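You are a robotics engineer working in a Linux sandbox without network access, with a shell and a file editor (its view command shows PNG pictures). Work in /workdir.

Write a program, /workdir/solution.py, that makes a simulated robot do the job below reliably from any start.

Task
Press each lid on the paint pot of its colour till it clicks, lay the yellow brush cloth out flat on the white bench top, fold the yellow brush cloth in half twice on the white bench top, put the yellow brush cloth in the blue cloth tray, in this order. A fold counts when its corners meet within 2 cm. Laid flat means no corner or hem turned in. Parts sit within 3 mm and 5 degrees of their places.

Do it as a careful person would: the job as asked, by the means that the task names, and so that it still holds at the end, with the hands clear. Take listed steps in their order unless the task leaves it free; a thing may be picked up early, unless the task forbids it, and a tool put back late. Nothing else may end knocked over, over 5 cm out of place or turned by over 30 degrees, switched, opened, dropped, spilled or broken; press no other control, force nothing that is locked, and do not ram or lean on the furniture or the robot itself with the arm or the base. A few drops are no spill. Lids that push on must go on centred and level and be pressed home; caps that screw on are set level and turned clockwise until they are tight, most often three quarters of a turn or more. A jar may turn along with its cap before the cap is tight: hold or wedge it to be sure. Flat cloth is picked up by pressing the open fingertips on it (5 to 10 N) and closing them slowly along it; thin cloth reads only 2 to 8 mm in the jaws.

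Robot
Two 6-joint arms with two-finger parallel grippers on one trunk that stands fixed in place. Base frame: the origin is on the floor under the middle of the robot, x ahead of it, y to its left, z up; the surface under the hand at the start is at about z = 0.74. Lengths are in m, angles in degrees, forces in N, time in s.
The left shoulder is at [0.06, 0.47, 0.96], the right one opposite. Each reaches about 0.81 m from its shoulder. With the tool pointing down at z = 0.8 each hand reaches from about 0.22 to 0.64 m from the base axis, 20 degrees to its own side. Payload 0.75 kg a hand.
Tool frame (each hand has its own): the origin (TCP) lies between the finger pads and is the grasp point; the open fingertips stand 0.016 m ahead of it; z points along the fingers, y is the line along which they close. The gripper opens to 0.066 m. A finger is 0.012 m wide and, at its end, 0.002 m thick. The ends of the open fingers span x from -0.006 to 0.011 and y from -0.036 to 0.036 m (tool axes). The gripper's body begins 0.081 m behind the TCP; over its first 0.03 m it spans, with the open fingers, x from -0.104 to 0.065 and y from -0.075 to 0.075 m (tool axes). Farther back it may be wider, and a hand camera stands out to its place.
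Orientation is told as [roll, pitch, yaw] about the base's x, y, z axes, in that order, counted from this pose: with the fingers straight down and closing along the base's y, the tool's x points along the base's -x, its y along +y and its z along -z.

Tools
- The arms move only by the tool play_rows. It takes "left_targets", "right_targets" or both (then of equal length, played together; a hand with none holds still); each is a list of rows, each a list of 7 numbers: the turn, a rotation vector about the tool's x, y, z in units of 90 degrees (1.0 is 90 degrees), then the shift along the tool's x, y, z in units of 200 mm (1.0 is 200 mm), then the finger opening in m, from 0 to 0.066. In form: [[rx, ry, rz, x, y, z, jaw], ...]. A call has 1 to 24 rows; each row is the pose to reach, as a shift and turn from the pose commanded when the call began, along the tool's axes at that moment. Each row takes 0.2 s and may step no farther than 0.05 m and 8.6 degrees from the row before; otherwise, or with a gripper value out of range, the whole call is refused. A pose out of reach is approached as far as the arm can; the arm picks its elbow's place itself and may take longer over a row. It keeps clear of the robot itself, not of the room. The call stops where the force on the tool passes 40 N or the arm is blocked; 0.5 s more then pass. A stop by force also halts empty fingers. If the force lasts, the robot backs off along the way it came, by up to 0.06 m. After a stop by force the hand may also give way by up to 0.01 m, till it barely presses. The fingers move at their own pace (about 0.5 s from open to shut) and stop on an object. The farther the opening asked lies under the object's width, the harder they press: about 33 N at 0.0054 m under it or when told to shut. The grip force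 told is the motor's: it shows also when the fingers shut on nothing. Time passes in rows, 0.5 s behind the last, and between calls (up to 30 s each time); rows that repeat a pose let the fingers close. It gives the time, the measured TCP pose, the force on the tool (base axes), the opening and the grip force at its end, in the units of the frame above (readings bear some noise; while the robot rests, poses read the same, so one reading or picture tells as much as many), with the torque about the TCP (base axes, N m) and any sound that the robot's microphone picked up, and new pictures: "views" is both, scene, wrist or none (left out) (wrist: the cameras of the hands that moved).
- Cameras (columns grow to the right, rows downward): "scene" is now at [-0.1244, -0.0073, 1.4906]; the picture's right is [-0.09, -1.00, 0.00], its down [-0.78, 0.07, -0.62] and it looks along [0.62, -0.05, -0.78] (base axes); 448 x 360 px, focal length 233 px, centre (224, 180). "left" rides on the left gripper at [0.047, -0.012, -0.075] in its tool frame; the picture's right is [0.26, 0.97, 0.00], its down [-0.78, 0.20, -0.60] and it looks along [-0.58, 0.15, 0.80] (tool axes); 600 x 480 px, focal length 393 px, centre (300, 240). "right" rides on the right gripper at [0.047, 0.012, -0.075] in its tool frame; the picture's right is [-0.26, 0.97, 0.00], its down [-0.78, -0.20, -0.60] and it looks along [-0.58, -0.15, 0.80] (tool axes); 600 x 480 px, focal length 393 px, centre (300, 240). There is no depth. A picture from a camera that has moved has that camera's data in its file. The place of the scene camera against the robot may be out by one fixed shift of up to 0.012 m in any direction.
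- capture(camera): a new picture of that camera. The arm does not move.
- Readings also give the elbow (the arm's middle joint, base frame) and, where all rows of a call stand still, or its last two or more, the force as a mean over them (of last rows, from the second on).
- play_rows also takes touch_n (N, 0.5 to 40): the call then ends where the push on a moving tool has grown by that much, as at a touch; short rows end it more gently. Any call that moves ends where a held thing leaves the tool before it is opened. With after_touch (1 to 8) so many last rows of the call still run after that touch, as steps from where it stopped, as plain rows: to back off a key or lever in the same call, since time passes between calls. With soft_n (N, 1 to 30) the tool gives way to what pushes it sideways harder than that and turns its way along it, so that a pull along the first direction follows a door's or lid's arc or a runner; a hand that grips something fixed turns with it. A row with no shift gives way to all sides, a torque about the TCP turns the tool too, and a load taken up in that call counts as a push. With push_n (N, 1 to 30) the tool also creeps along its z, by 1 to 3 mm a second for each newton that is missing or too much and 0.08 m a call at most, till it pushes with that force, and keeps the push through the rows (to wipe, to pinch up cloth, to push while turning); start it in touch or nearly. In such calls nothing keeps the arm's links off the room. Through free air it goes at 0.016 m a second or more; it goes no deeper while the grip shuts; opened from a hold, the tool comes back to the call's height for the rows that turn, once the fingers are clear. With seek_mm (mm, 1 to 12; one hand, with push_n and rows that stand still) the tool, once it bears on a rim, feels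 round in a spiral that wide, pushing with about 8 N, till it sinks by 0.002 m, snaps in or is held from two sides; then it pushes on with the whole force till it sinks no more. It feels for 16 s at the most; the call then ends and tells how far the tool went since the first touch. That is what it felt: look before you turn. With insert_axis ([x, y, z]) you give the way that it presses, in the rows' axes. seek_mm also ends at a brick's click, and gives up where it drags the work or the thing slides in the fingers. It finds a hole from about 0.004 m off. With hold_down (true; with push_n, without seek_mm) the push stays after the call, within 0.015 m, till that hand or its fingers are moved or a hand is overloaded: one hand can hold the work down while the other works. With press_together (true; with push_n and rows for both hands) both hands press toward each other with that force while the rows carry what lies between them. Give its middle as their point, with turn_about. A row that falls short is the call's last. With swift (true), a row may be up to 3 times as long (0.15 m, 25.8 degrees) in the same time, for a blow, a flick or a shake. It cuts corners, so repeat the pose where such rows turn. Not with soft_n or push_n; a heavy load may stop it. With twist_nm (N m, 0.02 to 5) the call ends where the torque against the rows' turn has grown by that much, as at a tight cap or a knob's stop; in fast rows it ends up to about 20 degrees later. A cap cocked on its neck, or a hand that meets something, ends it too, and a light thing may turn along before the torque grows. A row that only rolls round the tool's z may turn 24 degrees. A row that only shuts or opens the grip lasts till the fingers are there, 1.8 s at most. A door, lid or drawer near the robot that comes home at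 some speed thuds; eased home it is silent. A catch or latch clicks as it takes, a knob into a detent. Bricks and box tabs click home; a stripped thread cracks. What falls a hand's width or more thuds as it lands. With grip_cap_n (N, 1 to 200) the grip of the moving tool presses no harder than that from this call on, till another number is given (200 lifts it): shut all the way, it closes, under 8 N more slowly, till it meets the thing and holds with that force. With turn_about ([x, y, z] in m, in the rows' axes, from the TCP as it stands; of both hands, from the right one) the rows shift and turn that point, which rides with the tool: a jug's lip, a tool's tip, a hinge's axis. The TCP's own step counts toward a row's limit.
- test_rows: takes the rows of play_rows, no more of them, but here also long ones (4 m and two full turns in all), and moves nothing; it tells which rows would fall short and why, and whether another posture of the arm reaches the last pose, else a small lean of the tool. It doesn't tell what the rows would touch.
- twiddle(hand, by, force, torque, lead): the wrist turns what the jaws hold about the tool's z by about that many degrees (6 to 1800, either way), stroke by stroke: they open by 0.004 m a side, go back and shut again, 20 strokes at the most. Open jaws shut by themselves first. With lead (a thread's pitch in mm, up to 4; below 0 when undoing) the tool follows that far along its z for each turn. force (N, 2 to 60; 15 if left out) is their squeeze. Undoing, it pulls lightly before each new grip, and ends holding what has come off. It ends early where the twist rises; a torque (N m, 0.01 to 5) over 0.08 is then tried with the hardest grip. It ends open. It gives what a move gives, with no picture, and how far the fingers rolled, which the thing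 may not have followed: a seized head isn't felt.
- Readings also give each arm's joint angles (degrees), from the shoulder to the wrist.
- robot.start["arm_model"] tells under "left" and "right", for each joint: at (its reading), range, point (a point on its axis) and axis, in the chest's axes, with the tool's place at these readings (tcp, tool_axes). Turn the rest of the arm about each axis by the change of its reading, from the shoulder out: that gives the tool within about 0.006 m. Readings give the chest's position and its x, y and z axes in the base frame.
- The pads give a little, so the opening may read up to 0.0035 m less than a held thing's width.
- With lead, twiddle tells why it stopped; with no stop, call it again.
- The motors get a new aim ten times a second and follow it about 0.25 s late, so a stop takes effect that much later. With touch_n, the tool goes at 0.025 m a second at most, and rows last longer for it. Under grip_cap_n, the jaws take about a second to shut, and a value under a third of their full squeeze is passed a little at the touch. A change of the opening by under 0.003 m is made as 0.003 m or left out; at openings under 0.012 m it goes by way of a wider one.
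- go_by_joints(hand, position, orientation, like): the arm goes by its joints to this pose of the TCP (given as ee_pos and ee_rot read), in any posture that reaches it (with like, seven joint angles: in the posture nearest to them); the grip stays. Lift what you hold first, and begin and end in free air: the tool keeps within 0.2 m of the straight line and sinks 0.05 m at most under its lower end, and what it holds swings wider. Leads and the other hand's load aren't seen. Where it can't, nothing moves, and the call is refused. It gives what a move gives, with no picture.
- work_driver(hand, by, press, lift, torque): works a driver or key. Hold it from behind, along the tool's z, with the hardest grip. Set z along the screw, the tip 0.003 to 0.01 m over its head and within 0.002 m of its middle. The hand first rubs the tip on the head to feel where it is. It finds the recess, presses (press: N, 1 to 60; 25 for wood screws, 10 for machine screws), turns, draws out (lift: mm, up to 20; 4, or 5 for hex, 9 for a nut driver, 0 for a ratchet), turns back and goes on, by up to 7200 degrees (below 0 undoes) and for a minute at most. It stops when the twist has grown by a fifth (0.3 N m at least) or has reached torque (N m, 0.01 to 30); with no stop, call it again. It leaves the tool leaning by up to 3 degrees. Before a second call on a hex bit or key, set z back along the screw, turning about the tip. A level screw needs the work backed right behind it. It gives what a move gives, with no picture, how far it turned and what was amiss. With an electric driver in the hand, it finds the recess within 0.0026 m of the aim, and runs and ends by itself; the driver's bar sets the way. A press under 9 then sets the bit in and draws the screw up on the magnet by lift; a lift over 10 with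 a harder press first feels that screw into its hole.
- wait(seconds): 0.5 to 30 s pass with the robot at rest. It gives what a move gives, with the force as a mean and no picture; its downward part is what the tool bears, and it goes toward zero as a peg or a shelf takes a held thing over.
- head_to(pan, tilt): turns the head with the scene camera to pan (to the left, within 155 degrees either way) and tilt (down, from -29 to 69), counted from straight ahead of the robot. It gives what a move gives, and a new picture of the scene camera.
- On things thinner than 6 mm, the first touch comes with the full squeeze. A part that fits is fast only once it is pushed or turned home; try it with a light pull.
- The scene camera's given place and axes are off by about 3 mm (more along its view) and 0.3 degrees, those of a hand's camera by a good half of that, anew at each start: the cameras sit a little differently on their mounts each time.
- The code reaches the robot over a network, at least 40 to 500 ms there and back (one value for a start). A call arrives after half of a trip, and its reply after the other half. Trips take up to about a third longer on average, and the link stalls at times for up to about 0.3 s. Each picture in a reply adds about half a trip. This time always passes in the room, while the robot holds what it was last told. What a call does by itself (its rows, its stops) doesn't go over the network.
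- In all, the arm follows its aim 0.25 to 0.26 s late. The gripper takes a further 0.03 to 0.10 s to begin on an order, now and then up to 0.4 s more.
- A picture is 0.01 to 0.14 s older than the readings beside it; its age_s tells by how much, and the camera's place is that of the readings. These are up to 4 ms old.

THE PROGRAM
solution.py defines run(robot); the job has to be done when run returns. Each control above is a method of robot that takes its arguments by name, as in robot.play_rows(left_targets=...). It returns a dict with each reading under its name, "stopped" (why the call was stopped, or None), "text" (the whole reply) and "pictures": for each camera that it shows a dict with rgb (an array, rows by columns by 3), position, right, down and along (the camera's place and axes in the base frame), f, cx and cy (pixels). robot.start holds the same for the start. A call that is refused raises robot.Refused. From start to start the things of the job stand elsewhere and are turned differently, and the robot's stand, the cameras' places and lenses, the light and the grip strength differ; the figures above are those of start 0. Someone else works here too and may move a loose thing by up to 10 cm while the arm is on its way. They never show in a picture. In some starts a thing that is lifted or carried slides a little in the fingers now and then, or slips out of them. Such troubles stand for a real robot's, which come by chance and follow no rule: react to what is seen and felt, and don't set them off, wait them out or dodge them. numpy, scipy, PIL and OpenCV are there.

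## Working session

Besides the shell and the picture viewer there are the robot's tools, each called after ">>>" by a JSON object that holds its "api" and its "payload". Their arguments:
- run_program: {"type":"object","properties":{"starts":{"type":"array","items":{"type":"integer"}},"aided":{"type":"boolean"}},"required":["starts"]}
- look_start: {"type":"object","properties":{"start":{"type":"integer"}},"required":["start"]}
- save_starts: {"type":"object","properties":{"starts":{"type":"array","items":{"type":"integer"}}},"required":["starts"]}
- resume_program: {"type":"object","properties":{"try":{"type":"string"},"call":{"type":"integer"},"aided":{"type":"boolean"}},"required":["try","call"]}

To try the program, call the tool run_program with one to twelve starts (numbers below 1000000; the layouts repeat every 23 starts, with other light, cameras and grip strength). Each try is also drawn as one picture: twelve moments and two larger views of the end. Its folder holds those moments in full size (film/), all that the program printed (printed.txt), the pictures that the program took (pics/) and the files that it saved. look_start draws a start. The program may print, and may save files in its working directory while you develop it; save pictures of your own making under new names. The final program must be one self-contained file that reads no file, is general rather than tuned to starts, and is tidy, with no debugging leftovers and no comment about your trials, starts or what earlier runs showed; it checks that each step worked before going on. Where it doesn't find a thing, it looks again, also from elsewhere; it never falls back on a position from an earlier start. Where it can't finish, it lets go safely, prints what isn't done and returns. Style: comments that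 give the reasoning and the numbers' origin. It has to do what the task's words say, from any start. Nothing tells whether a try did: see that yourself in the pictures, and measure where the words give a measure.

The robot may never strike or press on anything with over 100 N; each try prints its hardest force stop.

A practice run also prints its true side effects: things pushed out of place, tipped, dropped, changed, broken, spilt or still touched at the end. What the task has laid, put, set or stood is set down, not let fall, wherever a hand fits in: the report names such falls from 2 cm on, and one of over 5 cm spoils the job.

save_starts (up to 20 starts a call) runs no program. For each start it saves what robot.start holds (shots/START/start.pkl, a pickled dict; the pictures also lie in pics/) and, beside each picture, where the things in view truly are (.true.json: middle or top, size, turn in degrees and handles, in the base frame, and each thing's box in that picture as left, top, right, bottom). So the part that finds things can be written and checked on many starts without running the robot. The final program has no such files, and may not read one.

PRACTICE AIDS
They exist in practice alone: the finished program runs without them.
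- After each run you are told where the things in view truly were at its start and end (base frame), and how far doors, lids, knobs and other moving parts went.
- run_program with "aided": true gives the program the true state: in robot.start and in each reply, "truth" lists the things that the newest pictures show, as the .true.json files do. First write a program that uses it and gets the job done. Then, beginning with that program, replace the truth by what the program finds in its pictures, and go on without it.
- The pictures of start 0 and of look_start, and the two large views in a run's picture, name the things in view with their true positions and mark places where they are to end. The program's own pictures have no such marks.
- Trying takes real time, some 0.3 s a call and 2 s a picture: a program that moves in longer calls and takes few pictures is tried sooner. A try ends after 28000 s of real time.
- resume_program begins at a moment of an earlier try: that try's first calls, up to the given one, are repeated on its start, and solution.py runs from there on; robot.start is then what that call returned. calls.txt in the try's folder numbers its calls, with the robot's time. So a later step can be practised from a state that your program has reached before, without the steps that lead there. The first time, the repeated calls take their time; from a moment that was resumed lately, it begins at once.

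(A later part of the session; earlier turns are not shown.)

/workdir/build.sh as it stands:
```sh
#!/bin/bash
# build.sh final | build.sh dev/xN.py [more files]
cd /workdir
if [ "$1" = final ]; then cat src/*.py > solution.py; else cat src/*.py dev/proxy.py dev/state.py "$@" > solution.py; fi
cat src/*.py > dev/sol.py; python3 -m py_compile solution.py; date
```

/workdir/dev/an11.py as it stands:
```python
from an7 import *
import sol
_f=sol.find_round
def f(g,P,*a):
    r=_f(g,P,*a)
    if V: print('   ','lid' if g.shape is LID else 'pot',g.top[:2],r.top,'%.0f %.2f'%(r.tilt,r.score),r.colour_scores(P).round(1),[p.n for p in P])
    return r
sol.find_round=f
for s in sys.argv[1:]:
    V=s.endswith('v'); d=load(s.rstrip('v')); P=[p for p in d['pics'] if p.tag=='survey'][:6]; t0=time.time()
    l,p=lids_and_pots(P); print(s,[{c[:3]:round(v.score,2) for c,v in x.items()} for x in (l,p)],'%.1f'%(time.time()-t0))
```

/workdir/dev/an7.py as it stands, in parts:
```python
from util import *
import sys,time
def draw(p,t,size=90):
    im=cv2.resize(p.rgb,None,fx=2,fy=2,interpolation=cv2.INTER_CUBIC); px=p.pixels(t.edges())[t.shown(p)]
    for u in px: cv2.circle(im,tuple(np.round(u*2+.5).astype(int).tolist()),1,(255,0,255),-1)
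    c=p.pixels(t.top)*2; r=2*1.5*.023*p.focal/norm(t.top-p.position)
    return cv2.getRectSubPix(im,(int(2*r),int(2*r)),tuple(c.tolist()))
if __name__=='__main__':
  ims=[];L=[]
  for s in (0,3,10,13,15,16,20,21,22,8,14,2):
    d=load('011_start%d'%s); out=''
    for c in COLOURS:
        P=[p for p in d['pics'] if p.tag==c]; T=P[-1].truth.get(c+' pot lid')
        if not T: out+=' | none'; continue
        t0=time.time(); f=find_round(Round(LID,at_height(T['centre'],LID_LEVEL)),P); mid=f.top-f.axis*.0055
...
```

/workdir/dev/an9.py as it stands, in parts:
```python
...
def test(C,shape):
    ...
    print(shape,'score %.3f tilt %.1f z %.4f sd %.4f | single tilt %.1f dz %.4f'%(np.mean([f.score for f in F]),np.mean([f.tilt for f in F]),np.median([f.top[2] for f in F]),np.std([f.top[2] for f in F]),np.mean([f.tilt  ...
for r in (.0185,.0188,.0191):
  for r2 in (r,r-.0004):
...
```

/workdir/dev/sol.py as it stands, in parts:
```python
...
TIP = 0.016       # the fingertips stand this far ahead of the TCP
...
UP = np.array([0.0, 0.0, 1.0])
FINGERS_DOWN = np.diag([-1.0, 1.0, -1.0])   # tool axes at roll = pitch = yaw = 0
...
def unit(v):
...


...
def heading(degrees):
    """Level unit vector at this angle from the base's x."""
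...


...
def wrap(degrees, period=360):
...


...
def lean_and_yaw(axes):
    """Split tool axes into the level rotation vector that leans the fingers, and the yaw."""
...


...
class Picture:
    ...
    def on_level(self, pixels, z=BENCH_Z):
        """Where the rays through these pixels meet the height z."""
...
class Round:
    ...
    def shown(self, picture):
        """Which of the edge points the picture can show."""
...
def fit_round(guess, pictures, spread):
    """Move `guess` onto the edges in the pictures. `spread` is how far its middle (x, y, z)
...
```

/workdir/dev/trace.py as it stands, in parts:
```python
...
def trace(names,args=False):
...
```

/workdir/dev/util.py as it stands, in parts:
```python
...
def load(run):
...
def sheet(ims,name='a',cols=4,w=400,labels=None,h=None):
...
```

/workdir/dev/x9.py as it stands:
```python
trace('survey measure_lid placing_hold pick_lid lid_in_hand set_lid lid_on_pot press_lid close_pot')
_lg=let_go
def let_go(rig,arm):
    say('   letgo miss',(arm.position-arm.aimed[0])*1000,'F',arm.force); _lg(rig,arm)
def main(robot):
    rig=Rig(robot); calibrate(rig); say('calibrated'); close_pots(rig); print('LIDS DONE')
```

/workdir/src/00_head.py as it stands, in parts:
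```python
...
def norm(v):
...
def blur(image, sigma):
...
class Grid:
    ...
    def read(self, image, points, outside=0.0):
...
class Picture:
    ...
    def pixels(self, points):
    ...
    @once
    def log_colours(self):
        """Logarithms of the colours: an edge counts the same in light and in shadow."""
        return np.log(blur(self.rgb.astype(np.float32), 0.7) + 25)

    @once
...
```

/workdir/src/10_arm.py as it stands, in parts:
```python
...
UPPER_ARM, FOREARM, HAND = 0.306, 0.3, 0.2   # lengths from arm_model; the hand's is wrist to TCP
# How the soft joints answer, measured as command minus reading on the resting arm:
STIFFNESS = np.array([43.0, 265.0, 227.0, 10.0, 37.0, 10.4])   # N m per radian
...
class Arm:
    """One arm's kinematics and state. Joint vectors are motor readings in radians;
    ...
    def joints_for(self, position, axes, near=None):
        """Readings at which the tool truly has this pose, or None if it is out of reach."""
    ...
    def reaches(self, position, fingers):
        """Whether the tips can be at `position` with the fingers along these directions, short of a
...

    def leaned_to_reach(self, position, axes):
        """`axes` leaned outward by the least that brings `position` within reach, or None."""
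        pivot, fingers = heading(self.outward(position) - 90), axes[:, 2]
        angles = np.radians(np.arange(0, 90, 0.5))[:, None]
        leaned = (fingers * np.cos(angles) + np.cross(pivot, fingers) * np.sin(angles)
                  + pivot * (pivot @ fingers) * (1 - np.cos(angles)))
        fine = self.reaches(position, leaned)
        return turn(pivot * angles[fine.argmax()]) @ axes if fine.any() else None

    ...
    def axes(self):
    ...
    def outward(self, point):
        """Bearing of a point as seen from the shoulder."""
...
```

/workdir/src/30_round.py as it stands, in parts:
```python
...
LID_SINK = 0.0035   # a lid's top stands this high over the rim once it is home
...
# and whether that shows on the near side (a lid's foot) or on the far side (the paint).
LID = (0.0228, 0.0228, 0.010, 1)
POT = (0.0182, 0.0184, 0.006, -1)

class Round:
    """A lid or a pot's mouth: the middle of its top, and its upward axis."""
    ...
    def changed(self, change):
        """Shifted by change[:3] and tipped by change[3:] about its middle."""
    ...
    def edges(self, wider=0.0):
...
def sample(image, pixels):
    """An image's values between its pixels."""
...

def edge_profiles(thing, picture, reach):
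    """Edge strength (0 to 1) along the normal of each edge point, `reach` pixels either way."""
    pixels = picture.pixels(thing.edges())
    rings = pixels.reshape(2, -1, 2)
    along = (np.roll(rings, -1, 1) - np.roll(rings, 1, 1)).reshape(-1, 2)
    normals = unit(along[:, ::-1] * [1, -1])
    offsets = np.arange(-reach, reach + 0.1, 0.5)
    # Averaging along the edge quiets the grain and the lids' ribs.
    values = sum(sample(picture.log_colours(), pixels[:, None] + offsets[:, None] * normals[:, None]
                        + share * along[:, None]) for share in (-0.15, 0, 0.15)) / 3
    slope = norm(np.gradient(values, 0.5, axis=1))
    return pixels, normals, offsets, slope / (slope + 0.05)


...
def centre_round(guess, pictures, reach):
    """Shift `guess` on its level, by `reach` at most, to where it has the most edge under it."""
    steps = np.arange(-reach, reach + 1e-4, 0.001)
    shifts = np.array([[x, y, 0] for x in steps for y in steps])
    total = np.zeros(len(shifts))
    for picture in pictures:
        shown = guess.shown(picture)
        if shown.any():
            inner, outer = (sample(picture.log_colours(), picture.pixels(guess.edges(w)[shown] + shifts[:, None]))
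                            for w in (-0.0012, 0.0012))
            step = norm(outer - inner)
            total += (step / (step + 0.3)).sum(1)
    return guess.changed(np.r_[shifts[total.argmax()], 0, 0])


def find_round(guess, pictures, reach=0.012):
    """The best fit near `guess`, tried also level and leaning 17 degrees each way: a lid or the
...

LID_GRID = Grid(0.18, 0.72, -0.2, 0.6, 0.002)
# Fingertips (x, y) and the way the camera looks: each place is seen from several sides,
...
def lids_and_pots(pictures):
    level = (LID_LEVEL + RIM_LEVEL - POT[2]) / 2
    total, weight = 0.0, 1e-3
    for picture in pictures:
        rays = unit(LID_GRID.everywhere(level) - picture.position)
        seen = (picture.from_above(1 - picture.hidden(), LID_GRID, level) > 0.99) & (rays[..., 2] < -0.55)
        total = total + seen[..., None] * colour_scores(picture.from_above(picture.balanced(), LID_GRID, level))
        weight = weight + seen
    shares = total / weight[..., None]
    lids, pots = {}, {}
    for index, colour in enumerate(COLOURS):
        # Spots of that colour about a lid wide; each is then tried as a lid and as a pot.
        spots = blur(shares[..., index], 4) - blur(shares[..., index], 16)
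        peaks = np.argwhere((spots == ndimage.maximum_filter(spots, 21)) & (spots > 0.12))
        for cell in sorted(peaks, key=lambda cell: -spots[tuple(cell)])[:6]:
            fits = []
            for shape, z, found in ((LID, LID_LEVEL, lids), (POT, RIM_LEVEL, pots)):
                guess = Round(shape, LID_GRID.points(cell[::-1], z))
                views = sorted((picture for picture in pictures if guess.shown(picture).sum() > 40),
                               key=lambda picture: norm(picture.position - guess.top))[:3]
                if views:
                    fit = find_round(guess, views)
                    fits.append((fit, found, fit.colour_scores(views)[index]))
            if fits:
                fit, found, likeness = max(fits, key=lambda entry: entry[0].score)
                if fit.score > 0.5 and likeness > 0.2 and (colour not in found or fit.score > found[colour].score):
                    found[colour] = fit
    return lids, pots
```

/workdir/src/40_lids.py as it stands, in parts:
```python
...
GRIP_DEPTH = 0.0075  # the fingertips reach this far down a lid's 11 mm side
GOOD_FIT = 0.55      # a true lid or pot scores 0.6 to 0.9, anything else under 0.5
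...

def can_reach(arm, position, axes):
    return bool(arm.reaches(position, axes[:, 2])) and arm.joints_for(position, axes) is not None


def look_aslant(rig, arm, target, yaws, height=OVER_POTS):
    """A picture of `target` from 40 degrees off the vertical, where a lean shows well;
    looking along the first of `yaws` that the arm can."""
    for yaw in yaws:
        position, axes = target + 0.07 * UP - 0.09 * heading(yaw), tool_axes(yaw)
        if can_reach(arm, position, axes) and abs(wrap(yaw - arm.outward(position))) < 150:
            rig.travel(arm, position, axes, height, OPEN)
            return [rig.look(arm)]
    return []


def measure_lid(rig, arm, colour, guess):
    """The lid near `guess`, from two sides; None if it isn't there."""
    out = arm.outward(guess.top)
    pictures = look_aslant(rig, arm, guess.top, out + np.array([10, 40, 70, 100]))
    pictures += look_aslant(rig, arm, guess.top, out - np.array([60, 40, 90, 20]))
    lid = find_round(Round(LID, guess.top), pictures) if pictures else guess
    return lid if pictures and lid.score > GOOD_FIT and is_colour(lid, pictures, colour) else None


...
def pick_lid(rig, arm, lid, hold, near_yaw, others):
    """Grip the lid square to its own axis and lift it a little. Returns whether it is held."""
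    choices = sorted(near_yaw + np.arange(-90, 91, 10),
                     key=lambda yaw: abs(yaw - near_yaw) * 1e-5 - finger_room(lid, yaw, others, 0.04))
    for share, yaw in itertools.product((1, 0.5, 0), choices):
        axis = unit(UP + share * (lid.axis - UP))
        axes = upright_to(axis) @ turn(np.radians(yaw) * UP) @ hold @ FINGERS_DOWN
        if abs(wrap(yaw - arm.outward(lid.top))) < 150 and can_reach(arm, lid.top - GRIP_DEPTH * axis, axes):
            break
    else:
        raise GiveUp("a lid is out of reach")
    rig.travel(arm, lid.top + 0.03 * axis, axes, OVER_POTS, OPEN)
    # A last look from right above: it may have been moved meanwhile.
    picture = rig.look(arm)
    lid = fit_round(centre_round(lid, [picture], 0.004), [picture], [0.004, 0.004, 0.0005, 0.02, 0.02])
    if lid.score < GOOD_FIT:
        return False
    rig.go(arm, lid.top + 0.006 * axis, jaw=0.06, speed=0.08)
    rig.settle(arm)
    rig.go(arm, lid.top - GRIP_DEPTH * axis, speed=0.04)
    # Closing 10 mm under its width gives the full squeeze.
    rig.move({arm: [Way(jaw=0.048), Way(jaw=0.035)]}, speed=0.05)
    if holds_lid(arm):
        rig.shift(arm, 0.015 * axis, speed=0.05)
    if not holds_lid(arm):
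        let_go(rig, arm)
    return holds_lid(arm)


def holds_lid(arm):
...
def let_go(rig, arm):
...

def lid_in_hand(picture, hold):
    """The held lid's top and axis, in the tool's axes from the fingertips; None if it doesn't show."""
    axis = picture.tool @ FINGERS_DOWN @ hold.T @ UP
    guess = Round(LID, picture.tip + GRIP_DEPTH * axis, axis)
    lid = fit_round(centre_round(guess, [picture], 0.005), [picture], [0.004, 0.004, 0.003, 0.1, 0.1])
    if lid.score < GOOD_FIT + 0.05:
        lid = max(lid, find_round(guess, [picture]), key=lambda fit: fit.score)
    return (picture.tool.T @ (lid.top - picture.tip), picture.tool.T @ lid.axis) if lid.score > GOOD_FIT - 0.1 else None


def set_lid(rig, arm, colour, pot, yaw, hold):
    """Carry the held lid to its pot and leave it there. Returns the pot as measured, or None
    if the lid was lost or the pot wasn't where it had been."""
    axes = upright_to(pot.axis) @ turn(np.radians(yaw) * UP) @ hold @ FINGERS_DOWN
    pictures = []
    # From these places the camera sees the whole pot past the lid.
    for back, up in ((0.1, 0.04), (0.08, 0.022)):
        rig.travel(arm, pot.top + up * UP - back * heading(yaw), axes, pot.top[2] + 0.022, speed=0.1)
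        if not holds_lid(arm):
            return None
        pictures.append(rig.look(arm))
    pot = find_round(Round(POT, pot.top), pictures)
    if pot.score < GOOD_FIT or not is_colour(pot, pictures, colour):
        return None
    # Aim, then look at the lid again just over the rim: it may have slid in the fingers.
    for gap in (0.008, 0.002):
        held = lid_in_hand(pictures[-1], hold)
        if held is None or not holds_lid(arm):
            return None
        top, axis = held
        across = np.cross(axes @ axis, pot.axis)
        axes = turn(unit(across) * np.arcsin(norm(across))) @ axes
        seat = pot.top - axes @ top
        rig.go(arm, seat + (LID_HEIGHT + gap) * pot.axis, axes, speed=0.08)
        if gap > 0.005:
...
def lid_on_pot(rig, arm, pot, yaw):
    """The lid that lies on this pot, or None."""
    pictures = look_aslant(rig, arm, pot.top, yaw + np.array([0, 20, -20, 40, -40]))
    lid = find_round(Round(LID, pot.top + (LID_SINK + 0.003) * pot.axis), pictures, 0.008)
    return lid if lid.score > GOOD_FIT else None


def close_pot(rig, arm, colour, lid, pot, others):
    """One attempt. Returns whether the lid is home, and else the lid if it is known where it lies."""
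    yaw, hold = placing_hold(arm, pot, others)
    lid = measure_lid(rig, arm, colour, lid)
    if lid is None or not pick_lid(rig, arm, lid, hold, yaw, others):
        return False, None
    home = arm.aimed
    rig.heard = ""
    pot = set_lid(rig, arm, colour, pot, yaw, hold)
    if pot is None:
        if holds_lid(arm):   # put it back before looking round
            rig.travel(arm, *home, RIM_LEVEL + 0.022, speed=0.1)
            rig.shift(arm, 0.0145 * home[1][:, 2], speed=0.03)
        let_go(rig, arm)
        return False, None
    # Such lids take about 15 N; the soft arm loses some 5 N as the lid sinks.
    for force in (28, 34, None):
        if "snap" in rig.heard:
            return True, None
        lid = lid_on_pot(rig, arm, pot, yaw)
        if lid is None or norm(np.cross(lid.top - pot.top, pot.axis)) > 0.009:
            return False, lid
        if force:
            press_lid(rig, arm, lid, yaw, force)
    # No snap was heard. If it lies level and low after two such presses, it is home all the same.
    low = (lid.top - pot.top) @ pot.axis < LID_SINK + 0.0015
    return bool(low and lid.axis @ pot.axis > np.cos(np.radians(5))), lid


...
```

```bash
cd /workdir; python3 - <<'EOF'
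s=open('src/30_round.py').read()
s=s.replace('''    values = sum(sample(picture.log_colours(), pixels[:, None] + offsets[:, None] * normals[:, None]
                        + share * along[:, None]) for share in (-0.15, 0, 0.15)) / 3
    slope = norm(np.gradient(values, 0.5, axis=1))
''','''    values = sum(sample(picture.smooth(), pixels[:, None] + offsets[:, None] * normals[:, None]
                        + share * along[:, None]) for share in (-0.15, 0, 0.15)) / 3
    slope = norm(np.gradient(values, 0.5, axis=1)) / (values.mean((1, 2))[:, None] + 25)
''')
s=s.replace('''(sample(picture.log_colours(), picture.pixels(guess.edges(w)[shown] + shifts[:, None]))
                            for w in (-0.0012, 0.0012))
            step = norm(outer - inner)
''','''(sample(picture.smooth(), picture.pixels(guess.edges(w)[shown] + shifts[:, None]))
                            for w in (-0.0012, 0.0012))
            step = norm(np.log((outer + 25) / (inner + 25)))
''')
s=s.replace("fit = find_round(guess, views)","fit = find_round(guess, views, 0.02)")
s=s.replace('''    steps = np.arange(-reach, reach + 1e-4, 0.001)
''','''    steps = np.arange(-reach, reach + 1e-4, 0.0015 if reach > 0.005 else 0.001)
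''')
open('src/30_round.py','w').write(s)
s=open('src/00_head.py').read()
s=s.replace('''    def log_colours(self):
        """Logarithms of the colours: an edge counts the same in light and in shadow."""
        return np.log(blur(self.rgb.astype(np.float32), 0.7) + 25)
''','''    def smooth(self):
        return blur(self.rgb.astype(np.float32), 0.7)
''')
open('src/00_head.py','w').write(s)
EOF
./build.sh final; cd dev; python3 - <<'EOF'
s=open('an9.py').read()
s=s[:s.index('for r in (.0185')]+'''
for r in (.0183,.0185,.0187):
  for r2 in (r,):
    for dep in (.005,.006): test(cases,(r,round(r2,4),dep,-1))
for r,r2,h in ((.0228,.0228,.01),(.0229,.0229,.0105),(.023,.023,.011),(.0229,.023,.0105)): test(lids,(r,r2,h,1))
'''
exec(s)
EOF
```

```text
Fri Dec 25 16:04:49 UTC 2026
(0.0183, 0.0183, 0.005, -1) score 0.752 tilt 2.4 z 0.7831 sd 0.0009 | single tilt 3.1 dz 0.0008
(0.0183, 0.0183, 0.006, -1) score 0.779 tilt 0.4 z 0.7831 sd 0.0002 | single tilt 0.3 dz 0.0005
(0.0185, 0.0185, 0.005, -1) score 0.747 tilt 3.1 z 0.7830 sd 0.0009 | single tilt 4.2 dz -0.0005
(0.0185, 0.0185, 0.006, -1) score 0.760 tilt 1.0 z 0.7829 sd 0.0002 | single tilt 0.5 dz -0.0007
(0.0187, 0.0187, 0.005, -1) score 0.718 tilt 4.1 z 0.7841 sd 0.0009 | single tilt 5.2 dz -0.0014
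(0.0187, 0.0187, 0.006, -1) score 0.726 tilt 2.2 z 0.7825 sd 0.0006 | single tilt 1.0 dz -0.0018
(0.0228, 0.0228, 0.01, 1) score 0.801 tilt 0.6 z 0.7598 sd 0.0004 | single tilt 3.0 dz 0.0009
(0.0229, 0.0229, 0.0105, 1) score 0.812 tilt 1.2 z 0.7596 sd 0.0004 | single tilt 2.8 dz 0.0003
(0.023, 0.023, 0.011, 1) score 0.789 tilt 1.8 z 0.7594 sd 0.0004 | single tilt 3.0 dz -0.0003
(0.0229, 0.023, 0.0105, 1) score 0.811 tilt 1.2 z 0.7596 sd 0.0004 | single tilt 2.7 dz 0.0001
```

```bash
cd /workdir; python3 - <<'EOF'
s=open('src/30_round.py').read()
s=s.replace("LID = (0.0228, 0.0228, 0.010, 1)\nPOT = (0.0182, 0.0184, 0.006, -1)","LID = (0.0229, 0.0229, 0.0102, 1)\nPOT = (0.0183, 0.0183, 0.0062, -1)")
open('src/30_round.py','w').write(s)
s=open('src/10_arm.py').read()
s=s.replace('''    def leaned_to_reach(''','''    def can(self, position, axes):
        """Whether the hand can take this pose, with its body clear of the robot's own and the
        wrist's roll short of its stops."""
        body = position + BODY @ axes.T
        clear = np.all((body[:, 0] > ROBOT_FRONT) | (body[:, 2] > ROBOT_FRONT_TOP))
        rolled = abs(wrap(lean_and_yaw(axes)[1] - self.outward(position)))
        return bool(clear and rolled < 150 and self.reaches(position, axes[:, 2])
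                    and self.joints_for(position, axes) is not None)

    def leaned_to_reach(''')
s=s.replace('''# How the soft joints answer''','''# Corners of the gripper's body from the fingertips, in tool axes, as described.
BODY = np.array([[x, y, -0.081 - TIP] for x in (-0.104, 0.065) for y in (-0.075, 0.075)])
ROBOT_FRONT, ROBOT_FRONT_TOP = 0.185, 0.94   # test_rows keeps those corners ahead of this x, up to this z
# How the soft joints answer''')
open('src/10_arm.py','w').write(s)
s=open('src/40_lids.py').read()
s=s.replace('''def can_reach(arm, position, axes):
    return bool(arm.reaches(position, axes[:, 2])) and arm.joints_for(position, axes) is not None


''','')
s=s.replace("if can_reach(arm, position, axes) and abs(wrap(yaw - arm.outward(position))) < 150:","if arm.can(position, axes):")
s=s.replace("if abs(wrap(yaw - arm.outward(lid.top))) < 150 and can_reach(arm, lid.top - GRIP_DEPTH * axis, axes):","if arm.can(lid.top - GRIP_DEPTH * axis, axes):")
s=s.replace("can_reach(arm, ","arm.can(")
s=s.replace("lid = find_round(Round(LID, guess.top), pictures) if","lid = find_round(guess, pictures) if")
s=s.replace("pot = find_round(Round(POT, pot.top), pictures)","pot = find_round(pot, pictures)")
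s=s.replace("lid = find_round(Round(LID, pot.top + (LID_SINK + 0.003) * pot.axis), pictures, 0.008)","lid = find_round(Round(LID, pot.top + (LID_SINK + 0.003) * pot.axis, pot.axis), pictures, 0.008)")
s=s.replace('''    """Grip the lid square to its own axis and lift it a little. Returns whether it is held."""''','''    """Grip the lid, as square to its own axis as the arm can, and lift it a little.
    Returns the lid's axis in the tool's axes, or None if it isn't held."""''')
s=s.replace('''    if lid.score < GOOD_FIT:
        return False
''','''    if lid.score < GOOD_FIT:
        return None
''')
s=s.replace('''    if not holds_lid(arm):
        let_go(rig, arm)
    return holds_lid(arm)
''','''    if not holds_lid(arm):
        return let_go(rig, arm)
    return unit(axes.T @ lid.axis * [1, 0, 1])   # the pads square it to the closing line
''')
s=s.replace('''def lid_in_hand(picture, hold):''','''def lid_in_hand(picture, gripped):''')
s=s.replace('''    axis = picture.tool @ FINGERS_DOWN @ hold.T @ UP
''','''    axis = picture.tool @ gripped
''')
s=s.replace("def set_lid(rig, arm, colour, pot, yaw, hold):","def set_lid(rig, arm, colour, pot, yaw, hold, gripped):")
s=s.replace("held = lid_in_hand(pictures[-1], hold)","held = lid_in_hand(pictures[-1], gripped)")
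s=s.replace('''    if lid is None or not pick_lid(rig, arm, lid, hold, yaw, others):
''','''    gripped = lid and pick_lid(rig, arm, lid, hold, yaw, others)
    if gripped is None:
''')
s=s.replace("pot = set_lid(rig, arm, colour, pot, yaw, hold)","pot = set_lid(rig, arm, colour, pot, yaw, hold, gripped)")
open('src/40_lids.py','w').write(s)
EOF
./build.sh dev/trace.py dev/x9.py; cd dev; python3 an11.py 012_start0 012_start2 012_start3 012_start8 012_start15 012_start22 | sed 's/np.float[0-9]*//g'
```

```text
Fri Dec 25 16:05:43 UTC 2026
012_start0 [{'red': (0.69), 'gre': (0.67), 'blu': (0.76), 'bla': (0.75)}, {'red': (0.57), 'gre': (0.6), 'blu': (0.58)}] 5.7
012_start2 [{'red': (0.78), 'gre': (0.83), 'blu': (0.8), 'bla': (0.82)}, {'red': (0.8), 'gre': (0.78), 'blu': (0.78), 'bla': (0.8)}] 5.4
012_start3 [{'red': (0.79), 'gre': (0.75), 'blu': (0.82), 'bla': (0.83)}, {'red': (0.7), 'gre': (0.77), 'blu': (0.75), 'bla': (0.78)}] 5.4
012_start8 [{'red': (0.77), 'gre': (0.8), 'blu': (0.85), 'bla': (0.83)}, {'red': (0.79), 'gre': (0.78), 'blu': (0.77), 'bla': (0.81)}] 5.4
012_start15 [{'red': (0.78), 'gre': (0.82), 'blu': (0.78), 'bla': (0.84)}, {'red': (0.82), 'gre': (0.81), 'blu': (0.82), 'bla': (0.83)}] 5.3
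012_start22 [{'red': (0.74), 'gre': (0.71), 'blu': (0.77), 'bla': (0.75)}, {'red': (0.71), 'gre': (0.71), 'blu': (0.76), 'bla': (0.73)}] 5.5
```

>>> {"api": "run_program", "payload": {"starts": [0,15,22,8,2], "aided": true}}

```text
start 0: the program ran to its end; ended at 457 s after 274 calls; force stops 0; side effects: none; picture: runs/014_start0/film.png
truly, at the start (base frame, m): paint pot strip middle [0.441, 0.382, 0.765], turned -73.0 degrees; blue pot lid middle [0.354, 0.2, 0.754], turned 95.0 degrees; green pot lid middle [0.365, 0.109, 0.754], turned -119.0 degrees; red pot lid middle [0.316, 0.373, 0.751], turned 53.0 degrees; black pot lid middle [0.347, 0.267, 0.754], turned 95.0 degrees; yellow brush cloth middle [0.495, -0.048, 0.763], its own corners [[0.417, -0.129, 0.741], [0.49, -0.067, 0.741], [0.587, 0.026, 0.747], [0.415, -0.086, 0.757]], 22% lying open; white bench top top [0.6, -0.23, 0.74], turned -90.0 degrees; cloth tray top [0.457, -0.447, 0.744], turned -116.0 degrees; paint pot board middle [0.395, 0.238, 0.744], turned -85.0 degrees
truly, at the end (base frame, m): paint pot strip middle [0.441, 0.384, 0.765], turned -73.0 degrees; blue pot lid middle [0.415, 0.47, 0.774], turned 95.0 degrees; green pot lid middle [0.433, 0.413, 0.778], turned -113.0 degrees; red pot lid middle [0.45, 0.356, 0.782], turned 54.0 degrees; black pot lid middle [0.347, 0.267, 0.754], turned 95.0 degrees; yellow brush cloth middle [0.495, -0.048, 0.763], its own corners [[0.417, -0.129, 0.741], [0.49, -0.067, 0.741], [0.587, 0.026, 0.747], [0.415, -0.086, 0.757]], 22% lying open; white bench top top [0.6, -0.23, 0.74], turned -90.0 degrees; cloth tray top [0.457, -0.447, 0.744], turned -116.0 degrees; paint pot board middle [0.395, 0.238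, 0.744], turned -85.0 degrees; blue cloth tray middle [0.457, -0.447, 0.752], turned -116.0 degrees
Traceback (most recent call last):
  File "solution.py", line 1107, in run
    try: main(PX)
         ~~~~^^^^
  File "solution.py", line 1150, in main
    rig=Rig(robot); calibrate(rig); say('calibrated'); close_pots(rig); print('LIDS DONE')
                                                       ~~~~~~~~~~^^^^^
  File "solution.py", line 1055, in close_pots
    raise GiveUp(f"the {colour} lid isn't on its pot")
<run_path>.GiveUp: the black lid isn't on its pot

start 15: the program ran to its end; ended at 327 s after 198 calls; force stops 0; side effects: none; picture: runs/014_start15/film.png
truly, at the start (base frame, m): paint pot strip middle [0.457, 0.332, 0.764], turned 96.0 degrees; blue pot lid middle [0.271, 0.199, 0.753], turned -78.0 degrees; green pot lid middle [0.344, 0.152, 0.754], turned 94.0 degrees; red pot lid middle [0.329, 0.351, 0.754], turned 130.0 degrees; black pot lid middle [0.316, 0.268, 0.754], turned 91.0 degrees; yellow brush cloth middle [0.457, -0.088, 0.762], its own corners [[0.377, -0.17, 0.745], [0.474, -0.104, 0.741], [0.532, -0.009, 0.741], [0.395, -0.103, 0.761]], 24% lying open; white bench top top [0.6, -0.23, 0.74], turned -90.0 degrees; cloth tray top [0.428, -0.404, 0.744], turned -100.0 degrees; paint pot board middle [0.362, 0.235, 0.744], turned -89.0 degrees
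truly, at the end (base frame, m): paint pot strip middle [0.469, 0.335, 0.762], turned 96.0 degrees; blue pot lid middle [0.482, 0.245, 0.776], turned -84.0 degrees; green pot lid middle [0.475, 0.305, 0.776], turned 95.0 degrees; red pot lid middle [0.469, 0.365, 0.776], turned 135.0 degrees; black pot lid middle [0.463, 0.425, 0.776], turned 94.0 degrees; yellow brush cloth middle [0.457, -0.088, 0.762], its own corners [[0.377, -0.17, 0.745], [0.474, -0.104, 0.741], [0.532, -0.009, 0.741], [0.395, -0.103, 0.761]], 24% lying open; white bench top top [0.6, -0.23, 0.74], turned -90.0 degrees; cloth tray top [0.428, -0.404, 0.744], turned -100.0 degrees; blue cloth tray middle [0.428, -0.404, 0.752], turned -100.0 degrees; paint pot board middle [0.361, 0.235, 0.744], turned -89.0 degrees
LIDS DONE

start 22: the program ran to its end; ended at 332 s after 195 calls; force stops 0; side effects: none; picture: runs/014_start22/film.png
truly, at the start (base frame, m): paint pot strip middle [0.456, 0.234, 0.764], turned -81.0 degrees; blue pot lid middle [0.317, 0.209, 0.754], turned 94.0 degrees; green pot lid middle [0.361, 0.108, 0.752], turned -127.0 degrees; red pot lid middle [0.307, 0.344, 0.754], turned 94.0 degrees; black pot lid middle [0.278, 0.14, 0.753], turned -110.0 degrees; yellow brush cloth middle [0.457, -0.088, 0.762], its own corners [[0.377, -0.17, 0.745], [0.474, -0.104, 0.741], [0.532, -0.009, 0.741], [0.395, -0.103, 0.761]], 24% lying open; white bench top top [0.6, -0.23, 0.74], turned -90.0 degrees; cloth tray top [0.421, -0.439, 0.744], turned -93.0 degrees; paint pot board middle [0.359, 0.246, 0.744], turned -86.0 degrees
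truly, at the end (base frame, m): paint pot strip middle [0.459, 0.236, 0.763], turned -83.0 degrees; blue pot lid middle [0.451, 0.326, 0.778], turned 92.0 degrees; green pot lid middle [0.458, 0.266, 0.778], turned -124.0 degrees; red pot lid middle [0.465, 0.207, 0.777], turned 93.0 degrees; black pot lid middle [0.473, 0.147, 0.777], turned 158.0 degrees; yellow brush cloth middle [0.457, -0.088, 0.762], its own corners [[0.377, -0.17, 0.745], [0.474, -0.104, 0.741], [0.532, -0.009, 0.741], [0.395, -0.103, 0.761]], 24% lying open; white bench top top [0.6, -0.23, 0.74], turned -90.0 degrees; cloth tray top [0.421, -0.439, 0.744], turned -93.0 degrees; blue cloth tray middle [0.421, -0.439, 0.752], turned -93.0 degrees; paint pot board middle [0.359, 0.246, 0.744], turned -86.0 degrees
LIDS DONE

start 8: the program ran to its end; ended at 334 s after 198 calls; force stops 0; side effects: none; picture: runs/014_start8/film.png
truly, at the start (base frame, m): paint pot strip middle [0.419, 0.283, 0.766], turned -83.0 degrees; blue pot lid middle [0.315, 0.208, 0.754], turned 86.0 degrees; green pot lid middle [0.353, 0.107, 0.754], turned 141.0 degrees; red pot lid middle [0.302, 0.369, 0.753], turned 109.0 degrees; black pot lid middle [0.319, 0.275, 0.754], turned 86.0 degrees; yellow brush cloth middle [0.486, -0.096, 0.758], its own corners [[0.411, -0.188, 0.741], [0.487, -0.12, 0.741], [0.569, -0.064, 0.741], [0.398, -0.122, 0.747]], 28% lying open; white bench top top [0.6, -0.23, 0.74], turned -90.0 degrees; cloth tray top [0.435, -0.346, 0.744], turned -75.0 degrees; paint pot board middle [0.362, 0.239, 0.744], turned -94.0 degrees; blue cloth tray middle [0.435, -0.346, 0.752], turned -75.0 degrees
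truly, at the end (base frame, m): paint pot strip middle [0.416, 0.287, 0.766], turned -83.0 degrees; blue pot lid middle [0.405, 0.376, 0.781], turned 86.0 degrees; green pot lid middle [0.412, 0.316, 0.781], turned 138.0 degrees; red pot lid middle [0.419, 0.257, 0.781], turned 108.0 degrees; black pot lid middle [0.427, 0.197, 0.781], turned 87.0 degrees; yellow brush cloth middle [0.486, -0.096, 0.758], its own corners [[0.411, -0.188, 0.741], [0.487, -0.12, 0.741], [0.569, -0.064, 0.741], [0.398, -0.122, 0.747]], 28% lying open; white bench top top [0.6, -0.23, 0.74], turned -90.0 degrees; cloth tray top [0.435, -0.346, 0.744], turned -75.0 degrees; blue cloth tray middle [0.435, -0.346, 0.752], turned -75.0 degrees; paint pot board middle [0.362, 0.239, 0.744], turned -94.0 degrees
LIDS DONE

start 2: the program ran to its end; ended at 358 s after 198 calls; force stops 0; side effects: none; picture: runs/014_start2/film.png
truly, at the start (base frame, m): paint pot strip middle [0.428, 0.344, 0.766], turned -94.0 degrees; blue pot lid middle [0.278, 0.209, 0.754], turned 9.0 degrees; green pot lid middle [0.33, 0.284, 0.754], turned 89.0 degrees; red pot lid middle [0.317, 0.375, 0.753], turned -51.0 degrees; black pot lid middle [0.385, 0.122, 0.754], turned 164.0 degrees; yellow brush cloth middle [0.47, -0.113, 0.763], its own corners [[0.386, -0.194, 0.742], [0.472, -0.141, 0.741], [0.557, -0.053, 0.741], [0.376, -0.109, 0.75]], 23% lying open; white bench top top [0.6, -0.23, 0.74], turned -90.0 degrees; cloth tray top [0.418, -0.507, 0.744], turned -78.0 degrees; paint pot board middle [0.361, 0.234, 0.744], turned -96.0 degrees
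truly, at the end (base frame, m): paint pot strip middle [0.427, 0.344, 0.766], turned -95.0 degrees; blue pot lid middle [0.435, 0.434, 0.781], turned 5.0 degrees; green pot lid middle [0.43, 0.374, 0.781], turned 90.0 degrees; red pot lid middle [0.425, 0.314, 0.781], turned -56.0 degrees; black pot lid middle [0.42, 0.255, 0.781], turned 163.0 degrees; yellow brush cloth middle [0.47, -0.113, 0.763], its own corners [[0.386, -0.194, 0.742], [0.472, -0.141, 0.741], [0.557, -0.053, 0.741], [0.376, -0.109, 0.75]], 23% lying open; white bench top top [0.6, -0.23, 0.74], turned -90.0 degrees; cloth tray top [0.418, -0.507, 0.744], turned -78.0 degrees; blue cloth tray middle [0.418, -0.507, 0.752], turned -78.0 degrees; paint pot board middle [0.361, 0.234, 0.744], turned -96.0 degrees
LIDS DONE
```

```bash
cd /workdir/dev; python3 an11.py 014_start0v | grep -E '\[0\.4[5-9]|^01'; python3 - <<'EOF'
from an7 import *
d=load('014_start0'); P=[p for p in d['pics'] if p.tag=='survey'][:6]
g=Round(POT,[.473,.297,.787]); V=[p for p in P if g.shown(p).sum()>30]; f=fit_round(g,V,[.01,.01,.004,.2,.2]); print(f.top,f.tilt,f.score,[(p.n,g.shown(p).sum()) for p in P])
sheet([draw(p,f) for p in V],'a',6,250,[p.n for p in V])
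EOF
```

```text
    lid [0.454 0.34 ] [0.4562 0.3407 0.7567] 22 0.35 [1. 0. 0. 0.] [58, 61, 55]
    pot [0.454 0.34 ] [0.4533 0.354  0.7847] 1 0.58 [1. 0. 0. 0.] [58, 61, 55]
    lid [0.476 0.278] [0.4698 0.2834 0.7593] 9 0.37 [0.  0.  0.  0.6] [70, 61, 58]
    pot [0.476 0.278] [0.471  0.2889 0.7803] 2 0.41 [0. 0. 0. 1.] [70, 61, 58]
014_start0v [{'red': np.float64(0.7), 'gre': np.float64(0.65), 'blu': np.float64(0.77), 'bla': np.float64(0.77)}, {'red': np.float64(0.58), 'gre': np.float64(0.6), 'blu': np.float64(0.58)}] 5.5
[0.4712 0.2961 0.7883] 1.0157958709929842 0.5509009150296201 [(55, np.int64(71)), (58, np.int64(72)), (61, np.int64(71)), (64, np.int64(21)), (67, np.int64(24)), (70, np.int64(71))]
```

View /workdir/dev/a.png

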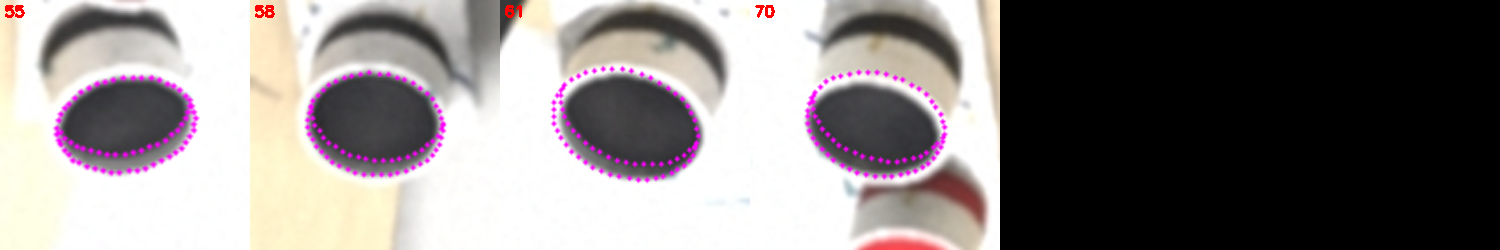

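```bash
cd /workdir; python3 - <<'EOF'
s=open('src/30_round.py').read()
a=s.index('def edge_profiles'); b=s.index('LID_GRID =')
s=s[:a]+'''def edge_profiles(thing, picture, reach, bias):
    """Edge strength (0 to 1) along the outward normal of each edge point, `reach` pixels either way."""
    pixels = picture.pixels(thing.edges())
    rings = pixels.reshape(2, -1, 2)
    along = (np.roll(rings, -1, 1) - np.roll(rings, 1, 1)).reshape(-1, 2)
    normals = unit(along[:, ::-1] * [-1, 1])
    offsets = np.arange(-reach, reach + 0.1, 0.5)
    # Averaging along the edge quiets the grain and the lids' ribs.
    values = sum(sample(picture.smooth(), pixels[:, None] + (offsets[:, None] + bias) * normals[:, None]
                        + share * along[:, None]) for share in (-0.15, 0, 0.15)) / 3
    slope = norm(np.gradient(values, 0.5, axis=1)) / (values.mean((1, 2))[:, None] + 25)
    return pixels, normals, offsets, slope / (slope + 0.05)


def fit_round(guess, pictures, spread):
    """Move `guess` onto the edges in the pictures. `spread` is how far its middle (x, y, z)
    and the lean of its axis (x, y) may be off. Blur and overexposure shrink what is dark by up
    to two pixels, so each picture has such a bias as one more unknown."""
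    change = np.zeros(5 + len(pictures))
    prior = np.diag(1 / np.square(list(spread) + [0.4] * len(pictures)))
    for window in (0.003, 0.002, 0.0015, 0.001, 0.0007, 0.0005, 0.0005):
        thing = guess.changed(change)
        moved = [guess.changed(change[:5] + 1e-4 * step).edges() for step in np.eye(5)]
        slopes, misses, scores = [], [], []
        for index, picture in enumerate(pictures):
            shown = thing.shown(picture)
            sigma = max(window * picture.focal / norm(thing.top - picture.position), 1.2)
            pixels, normals, offsets, strength = edge_profiles(thing, picture, np.ceil(2 * sigma), change[5 + index])
            peaks = (strength >= np.roll(strength, 1, 1)) & (strength > np.roll(strength, -1, 1))
            peaks[:, [0, -1]] = False
            worth = (strength * peaks * np.exp(-0.5 * (offsets / sigma) ** 2))[shown]
            slope = np.zeros((len(pixels), len(change)))
            slope[:, :5] = np.array([((picture.pixels(m) - pixels) * normals).sum(1) for m in moved]).T / 1e-4
            slope[:, 5 + index] = 1
            slopes.append(slope[shown])
            misses.append(offsets[worth.argmax(1)])
            scores.append(worth.max(1))
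        if sum(map(len, scores)) < 30:
            return Round(guess.shape, guess.top, guess.axis)
        slopes, misses, scores = map(np.concatenate, (slopes, misses, scores))
        weighted = slopes.T * scores ** 2
        change = change + np.linalg.solve(weighted @ slopes + prior, weighted @ misses - prior @ change)
    thing = guess.changed(change)
    thing.score = scores.mean()
    return thing


def centre_round(guess, pictures, reach, heights=(0,)):
    """Shift `guess` by `reach` at most, and up by one of `heights`, to where it has the most edge under it."""
    steps = np.arange(-reach, reach + 1e-4, 0.001 if reach <= 0.005 else 0.002)
    shifts = np.array(list(itertools.product(steps, steps, heights)))
    total = np.zeros(len(shifts))
    for picture in pictures:
        shown = guess.shown(picture)
        if shown.any():
            inner, outer = (sample(picture.smooth(), picture.pixels(guess.edges(w)[shown] + shifts[:, None]))
                            for w in (-0.0017, 0.001))
            step = norm(np.log((outer + 25) / (inner + 25)))
            total += (step / (step + 0.5)).sum(1)
    return guess.changed([*shifts[total.argmax()], 0, 0])


def find_round(guess, pictures, reach=0.012, heights=(0,)):
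    """The best fit near `guess`, tried also level and leaning 17 degrees each way: a lid or the
    strip may rest on the edge of the board."""
    guess = centre_round(guess, pictures, reach, heights)
    leans = [np.zeros(3)] + [UP + 0.3 * heading(angle) - guess.axis for angle in range(0, 360, 60)]
    fits = [fit_round(centre_round(guess.changed([0, 0, 0, *lean[:2]]), pictures, 0.003), pictures,
                      [0.01, 0.01, 0.004, 0.2, 0.2]) for lean in leans + [UP - guess.axis] * int(guess.tilt > 5)]
    return max(fits, key=lambda fit: fit.score)


'''+s[b:]
s=s.replace("fit = find_round(guess, views, 0.02)","fit = find_round(guess, views, 0.02, (-0.008, -0.004, 0, 0.004))")
s=s.replace("(spots > 0.12))","(spots > 0.12) & (weight > 1.5))")
open('src/30_round.py','w').write(s)
EOF
./build.sh final; cd dev;  python3 - <<'EOF'
from an7 import *
d=load('014_start0'); p=d['pics'][-1]; g=Round(POT,p.on_level([300,200],.78)); px,n,_,_=edge_profiles(g,p,2,0); print('outward?',np.mean(((px-p.pixels(g.top))*n).sum(1)[:48]))
s=open('an9.py').read()
s=s[:s.index('for r in (.0185')]+'''
for r in (.0183,.0185): test(cases,(r,r,.0062,-1))
test(lids,LID)
'''
exec(s)
EOF
python3 an11.py 014_start0v | cut -c1-80;  python3 an11.py 012_start{0,2,3,8,15,22} | sed 's/np.float[0-9]*//g'
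```

```text
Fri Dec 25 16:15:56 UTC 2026
outward? 19.903588950786773
(0.0183, 0.0183, 0.0062, -1) score 0.801 tilt 0.4 z 0.7831 sd 0.0002 | single tilt 0.3 dz 0.0003
(0.0185, 0.0185, 0.0062, -1) score 0.800 tilt 0.5 z 0.7831 sd 0.0002 | single tilt 0.2 dz -0.0009
(0.0229, 0.0229, 0.0102, 1) score 0.823 tilt 1.3 z 0.7595 sd 0.0004 | single tilt 2.9 dz 0.0004
    lid [0.32  0.364] [0.3194 0.3738 0.7568] 15 0.75 [1. 0. 0. 0.] [61, 55, 64]
    pot [0.32  0.364] [0.3174 0.3689 0.7721] 14 0.37 [1. 0. 0. 0.] [61, 55, 64]
    lid [0.454 0.34 ] [0.4551 0.3504 0.7682] 19 0.51 [1. 0. 0. 0.] [58, 61, 55]
    pot [0.454 0.34 ] [0.4531 0.3549 0.7858] 3 0.68 [1. 0. 0. 0.] [58, 61, 55]
    lid [0.368 0.116] [0.3706 0.1102 0.759 ] 1 0.69 [0. 1. 0. 0.] [70, 67, 64]
    pot [0.368 0.116] [0.3728 0.1031 0.7749] 23 0.36 [0. 1. 0. 0.] [70, 67, 64]
    lid [0.44 0.42] [0.4392 0.4087 0.7639] 17 0.51 [0.  0.  0.  0.3] [58, 55, 61
    pot [0.44 0.42] [0.4359 0.412  0.7815] 3 0.69 [0.  0.2 0.  0.3] [58, 55, 61]
    lid [0.42  0.472] [0.4209 0.467  0.7608] 10 0.49 [0. 0. 1. 0.] [58, 55, 61]
    pot [0.42  0.472] [0.4186 0.469  0.7781] 7 0.70 [0. 0. 1. 0.] [58, 55, 61]
    lid [0.358 0.204] [0.3588 0.2    0.759 ] 0 0.80 [0. 0. 1. 0.] [64, 61, 70]
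    pot [0.358 0.204] [0.3537 0.1953 0.7716] 19 0.37 [0. 0. 1. 0.] [64, 61, 70]
    lid [0.352 0.27 ] [0.3524 0.2678 0.7591] 2 0.80 [0. 0. 0. 1.] [61, 64, 70]
    pot [0.352 0.27 ] [0.355  0.2594 0.7708] 23 0.47 [0. 0. 0. 1.] [61, 70, 67]
    lid [0.476 0.278] [0.4705 0.285  0.763 ] 8 0.48 [0. 0. 0. 1.] [70, 61, 58]
    pot [0.476 0.278] [0.4714 0.2978 0.7887] 6 0.66 [0.  0.  0.  0.9] [70, 61, 5
    lid [0.476 0.314] [0.4719 0.2917 0.7607] 21 0.40 [0. 0. 0. 1.] [58, 61, 70]
    pot [0.476 0.314] [0.4714 0.2978 0.7887] 6 0.66 [0.  0.  0.  0.9] [58, 61, 7
    lid [0.296 0.49 ] [0.286  0.4736 0.7602] 19 0.30 [0.  0.  0.  0.6] [55, 61, 
    pot [0.296 0.49 ] [0.2817 0.4872 0.7837] 14 0.27 [0.  0.  0.  0.6] [55, 61, 
    lid [0.202 0.262] [0.1823 0.284  0.7507] 21 0.27 [0. 0. 0. 0.] [67, 55]
    pot [0.202 0.262] [0.2044 0.2497 0.7859] 16 0.31 [0.  0.  0.  0.7] [67, 55]
    lid [0.2   0.188] [0.19   0.1734 0.7497] 19 0.34 [0.  0.  0.  0.6] [67, 55]
    pot [0.2   0.188] [0.2046 0.1866 0.7871] 3 0.33 [0.  0.  0.  0.4] [67, 55]
014_start0v [{'red': np.float64(0.75), 'gre': np.float64(0.69), 'blu': np.float6
012_start0 [{'red': (0.75), 'gre': (0.7), 'blu': (0.8), 'bla': (0.78)}, {'red': (0.67), 'gre': (0.68), 'blu': (0.7), 'bla': (0.68)}] 4.7
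012_start2 [{'red': (0.82), 'gre': (0.85), 'blu': (0.83), 'bla': (0.84)}, {'red': (0.84), 'gre': (0.81), 'blu': (0.81), 'bla': (0.84)}] 4.9
012_start3 [{'red': (0.82), 'gre': (0.8), 'blu': (0.84), 'bla': (0.85)}, {'red': (0.77), 'gre': (0.8), 'bla': (0.83)}] 4.5
012_start8 [{'red': (0.8), 'gre': (0.81), 'blu': (0.86), 'bla': (0.86)}, {'red': (0.82), 'gre': (0.81), 'blu': (0.8), 'bla': (0.84)}] 4.5
012_start15 [{'red': (0.81), 'gre': (0.83), 'blu': (0.81), 'bla': (0.86)}, {'red': (0.86), 'gre': (0.81), 'blu': (0.82), 'bla': (0.87)}] 4.6
012_start22 [{'red': (0.78), 'gre': (0.74), 'blu': (0.79), 'bla': (0.7)}, {'red': (0.78), 'gre': (0.77), 'blu': (0.81), 'bla': (0.79)}] 4.8
```

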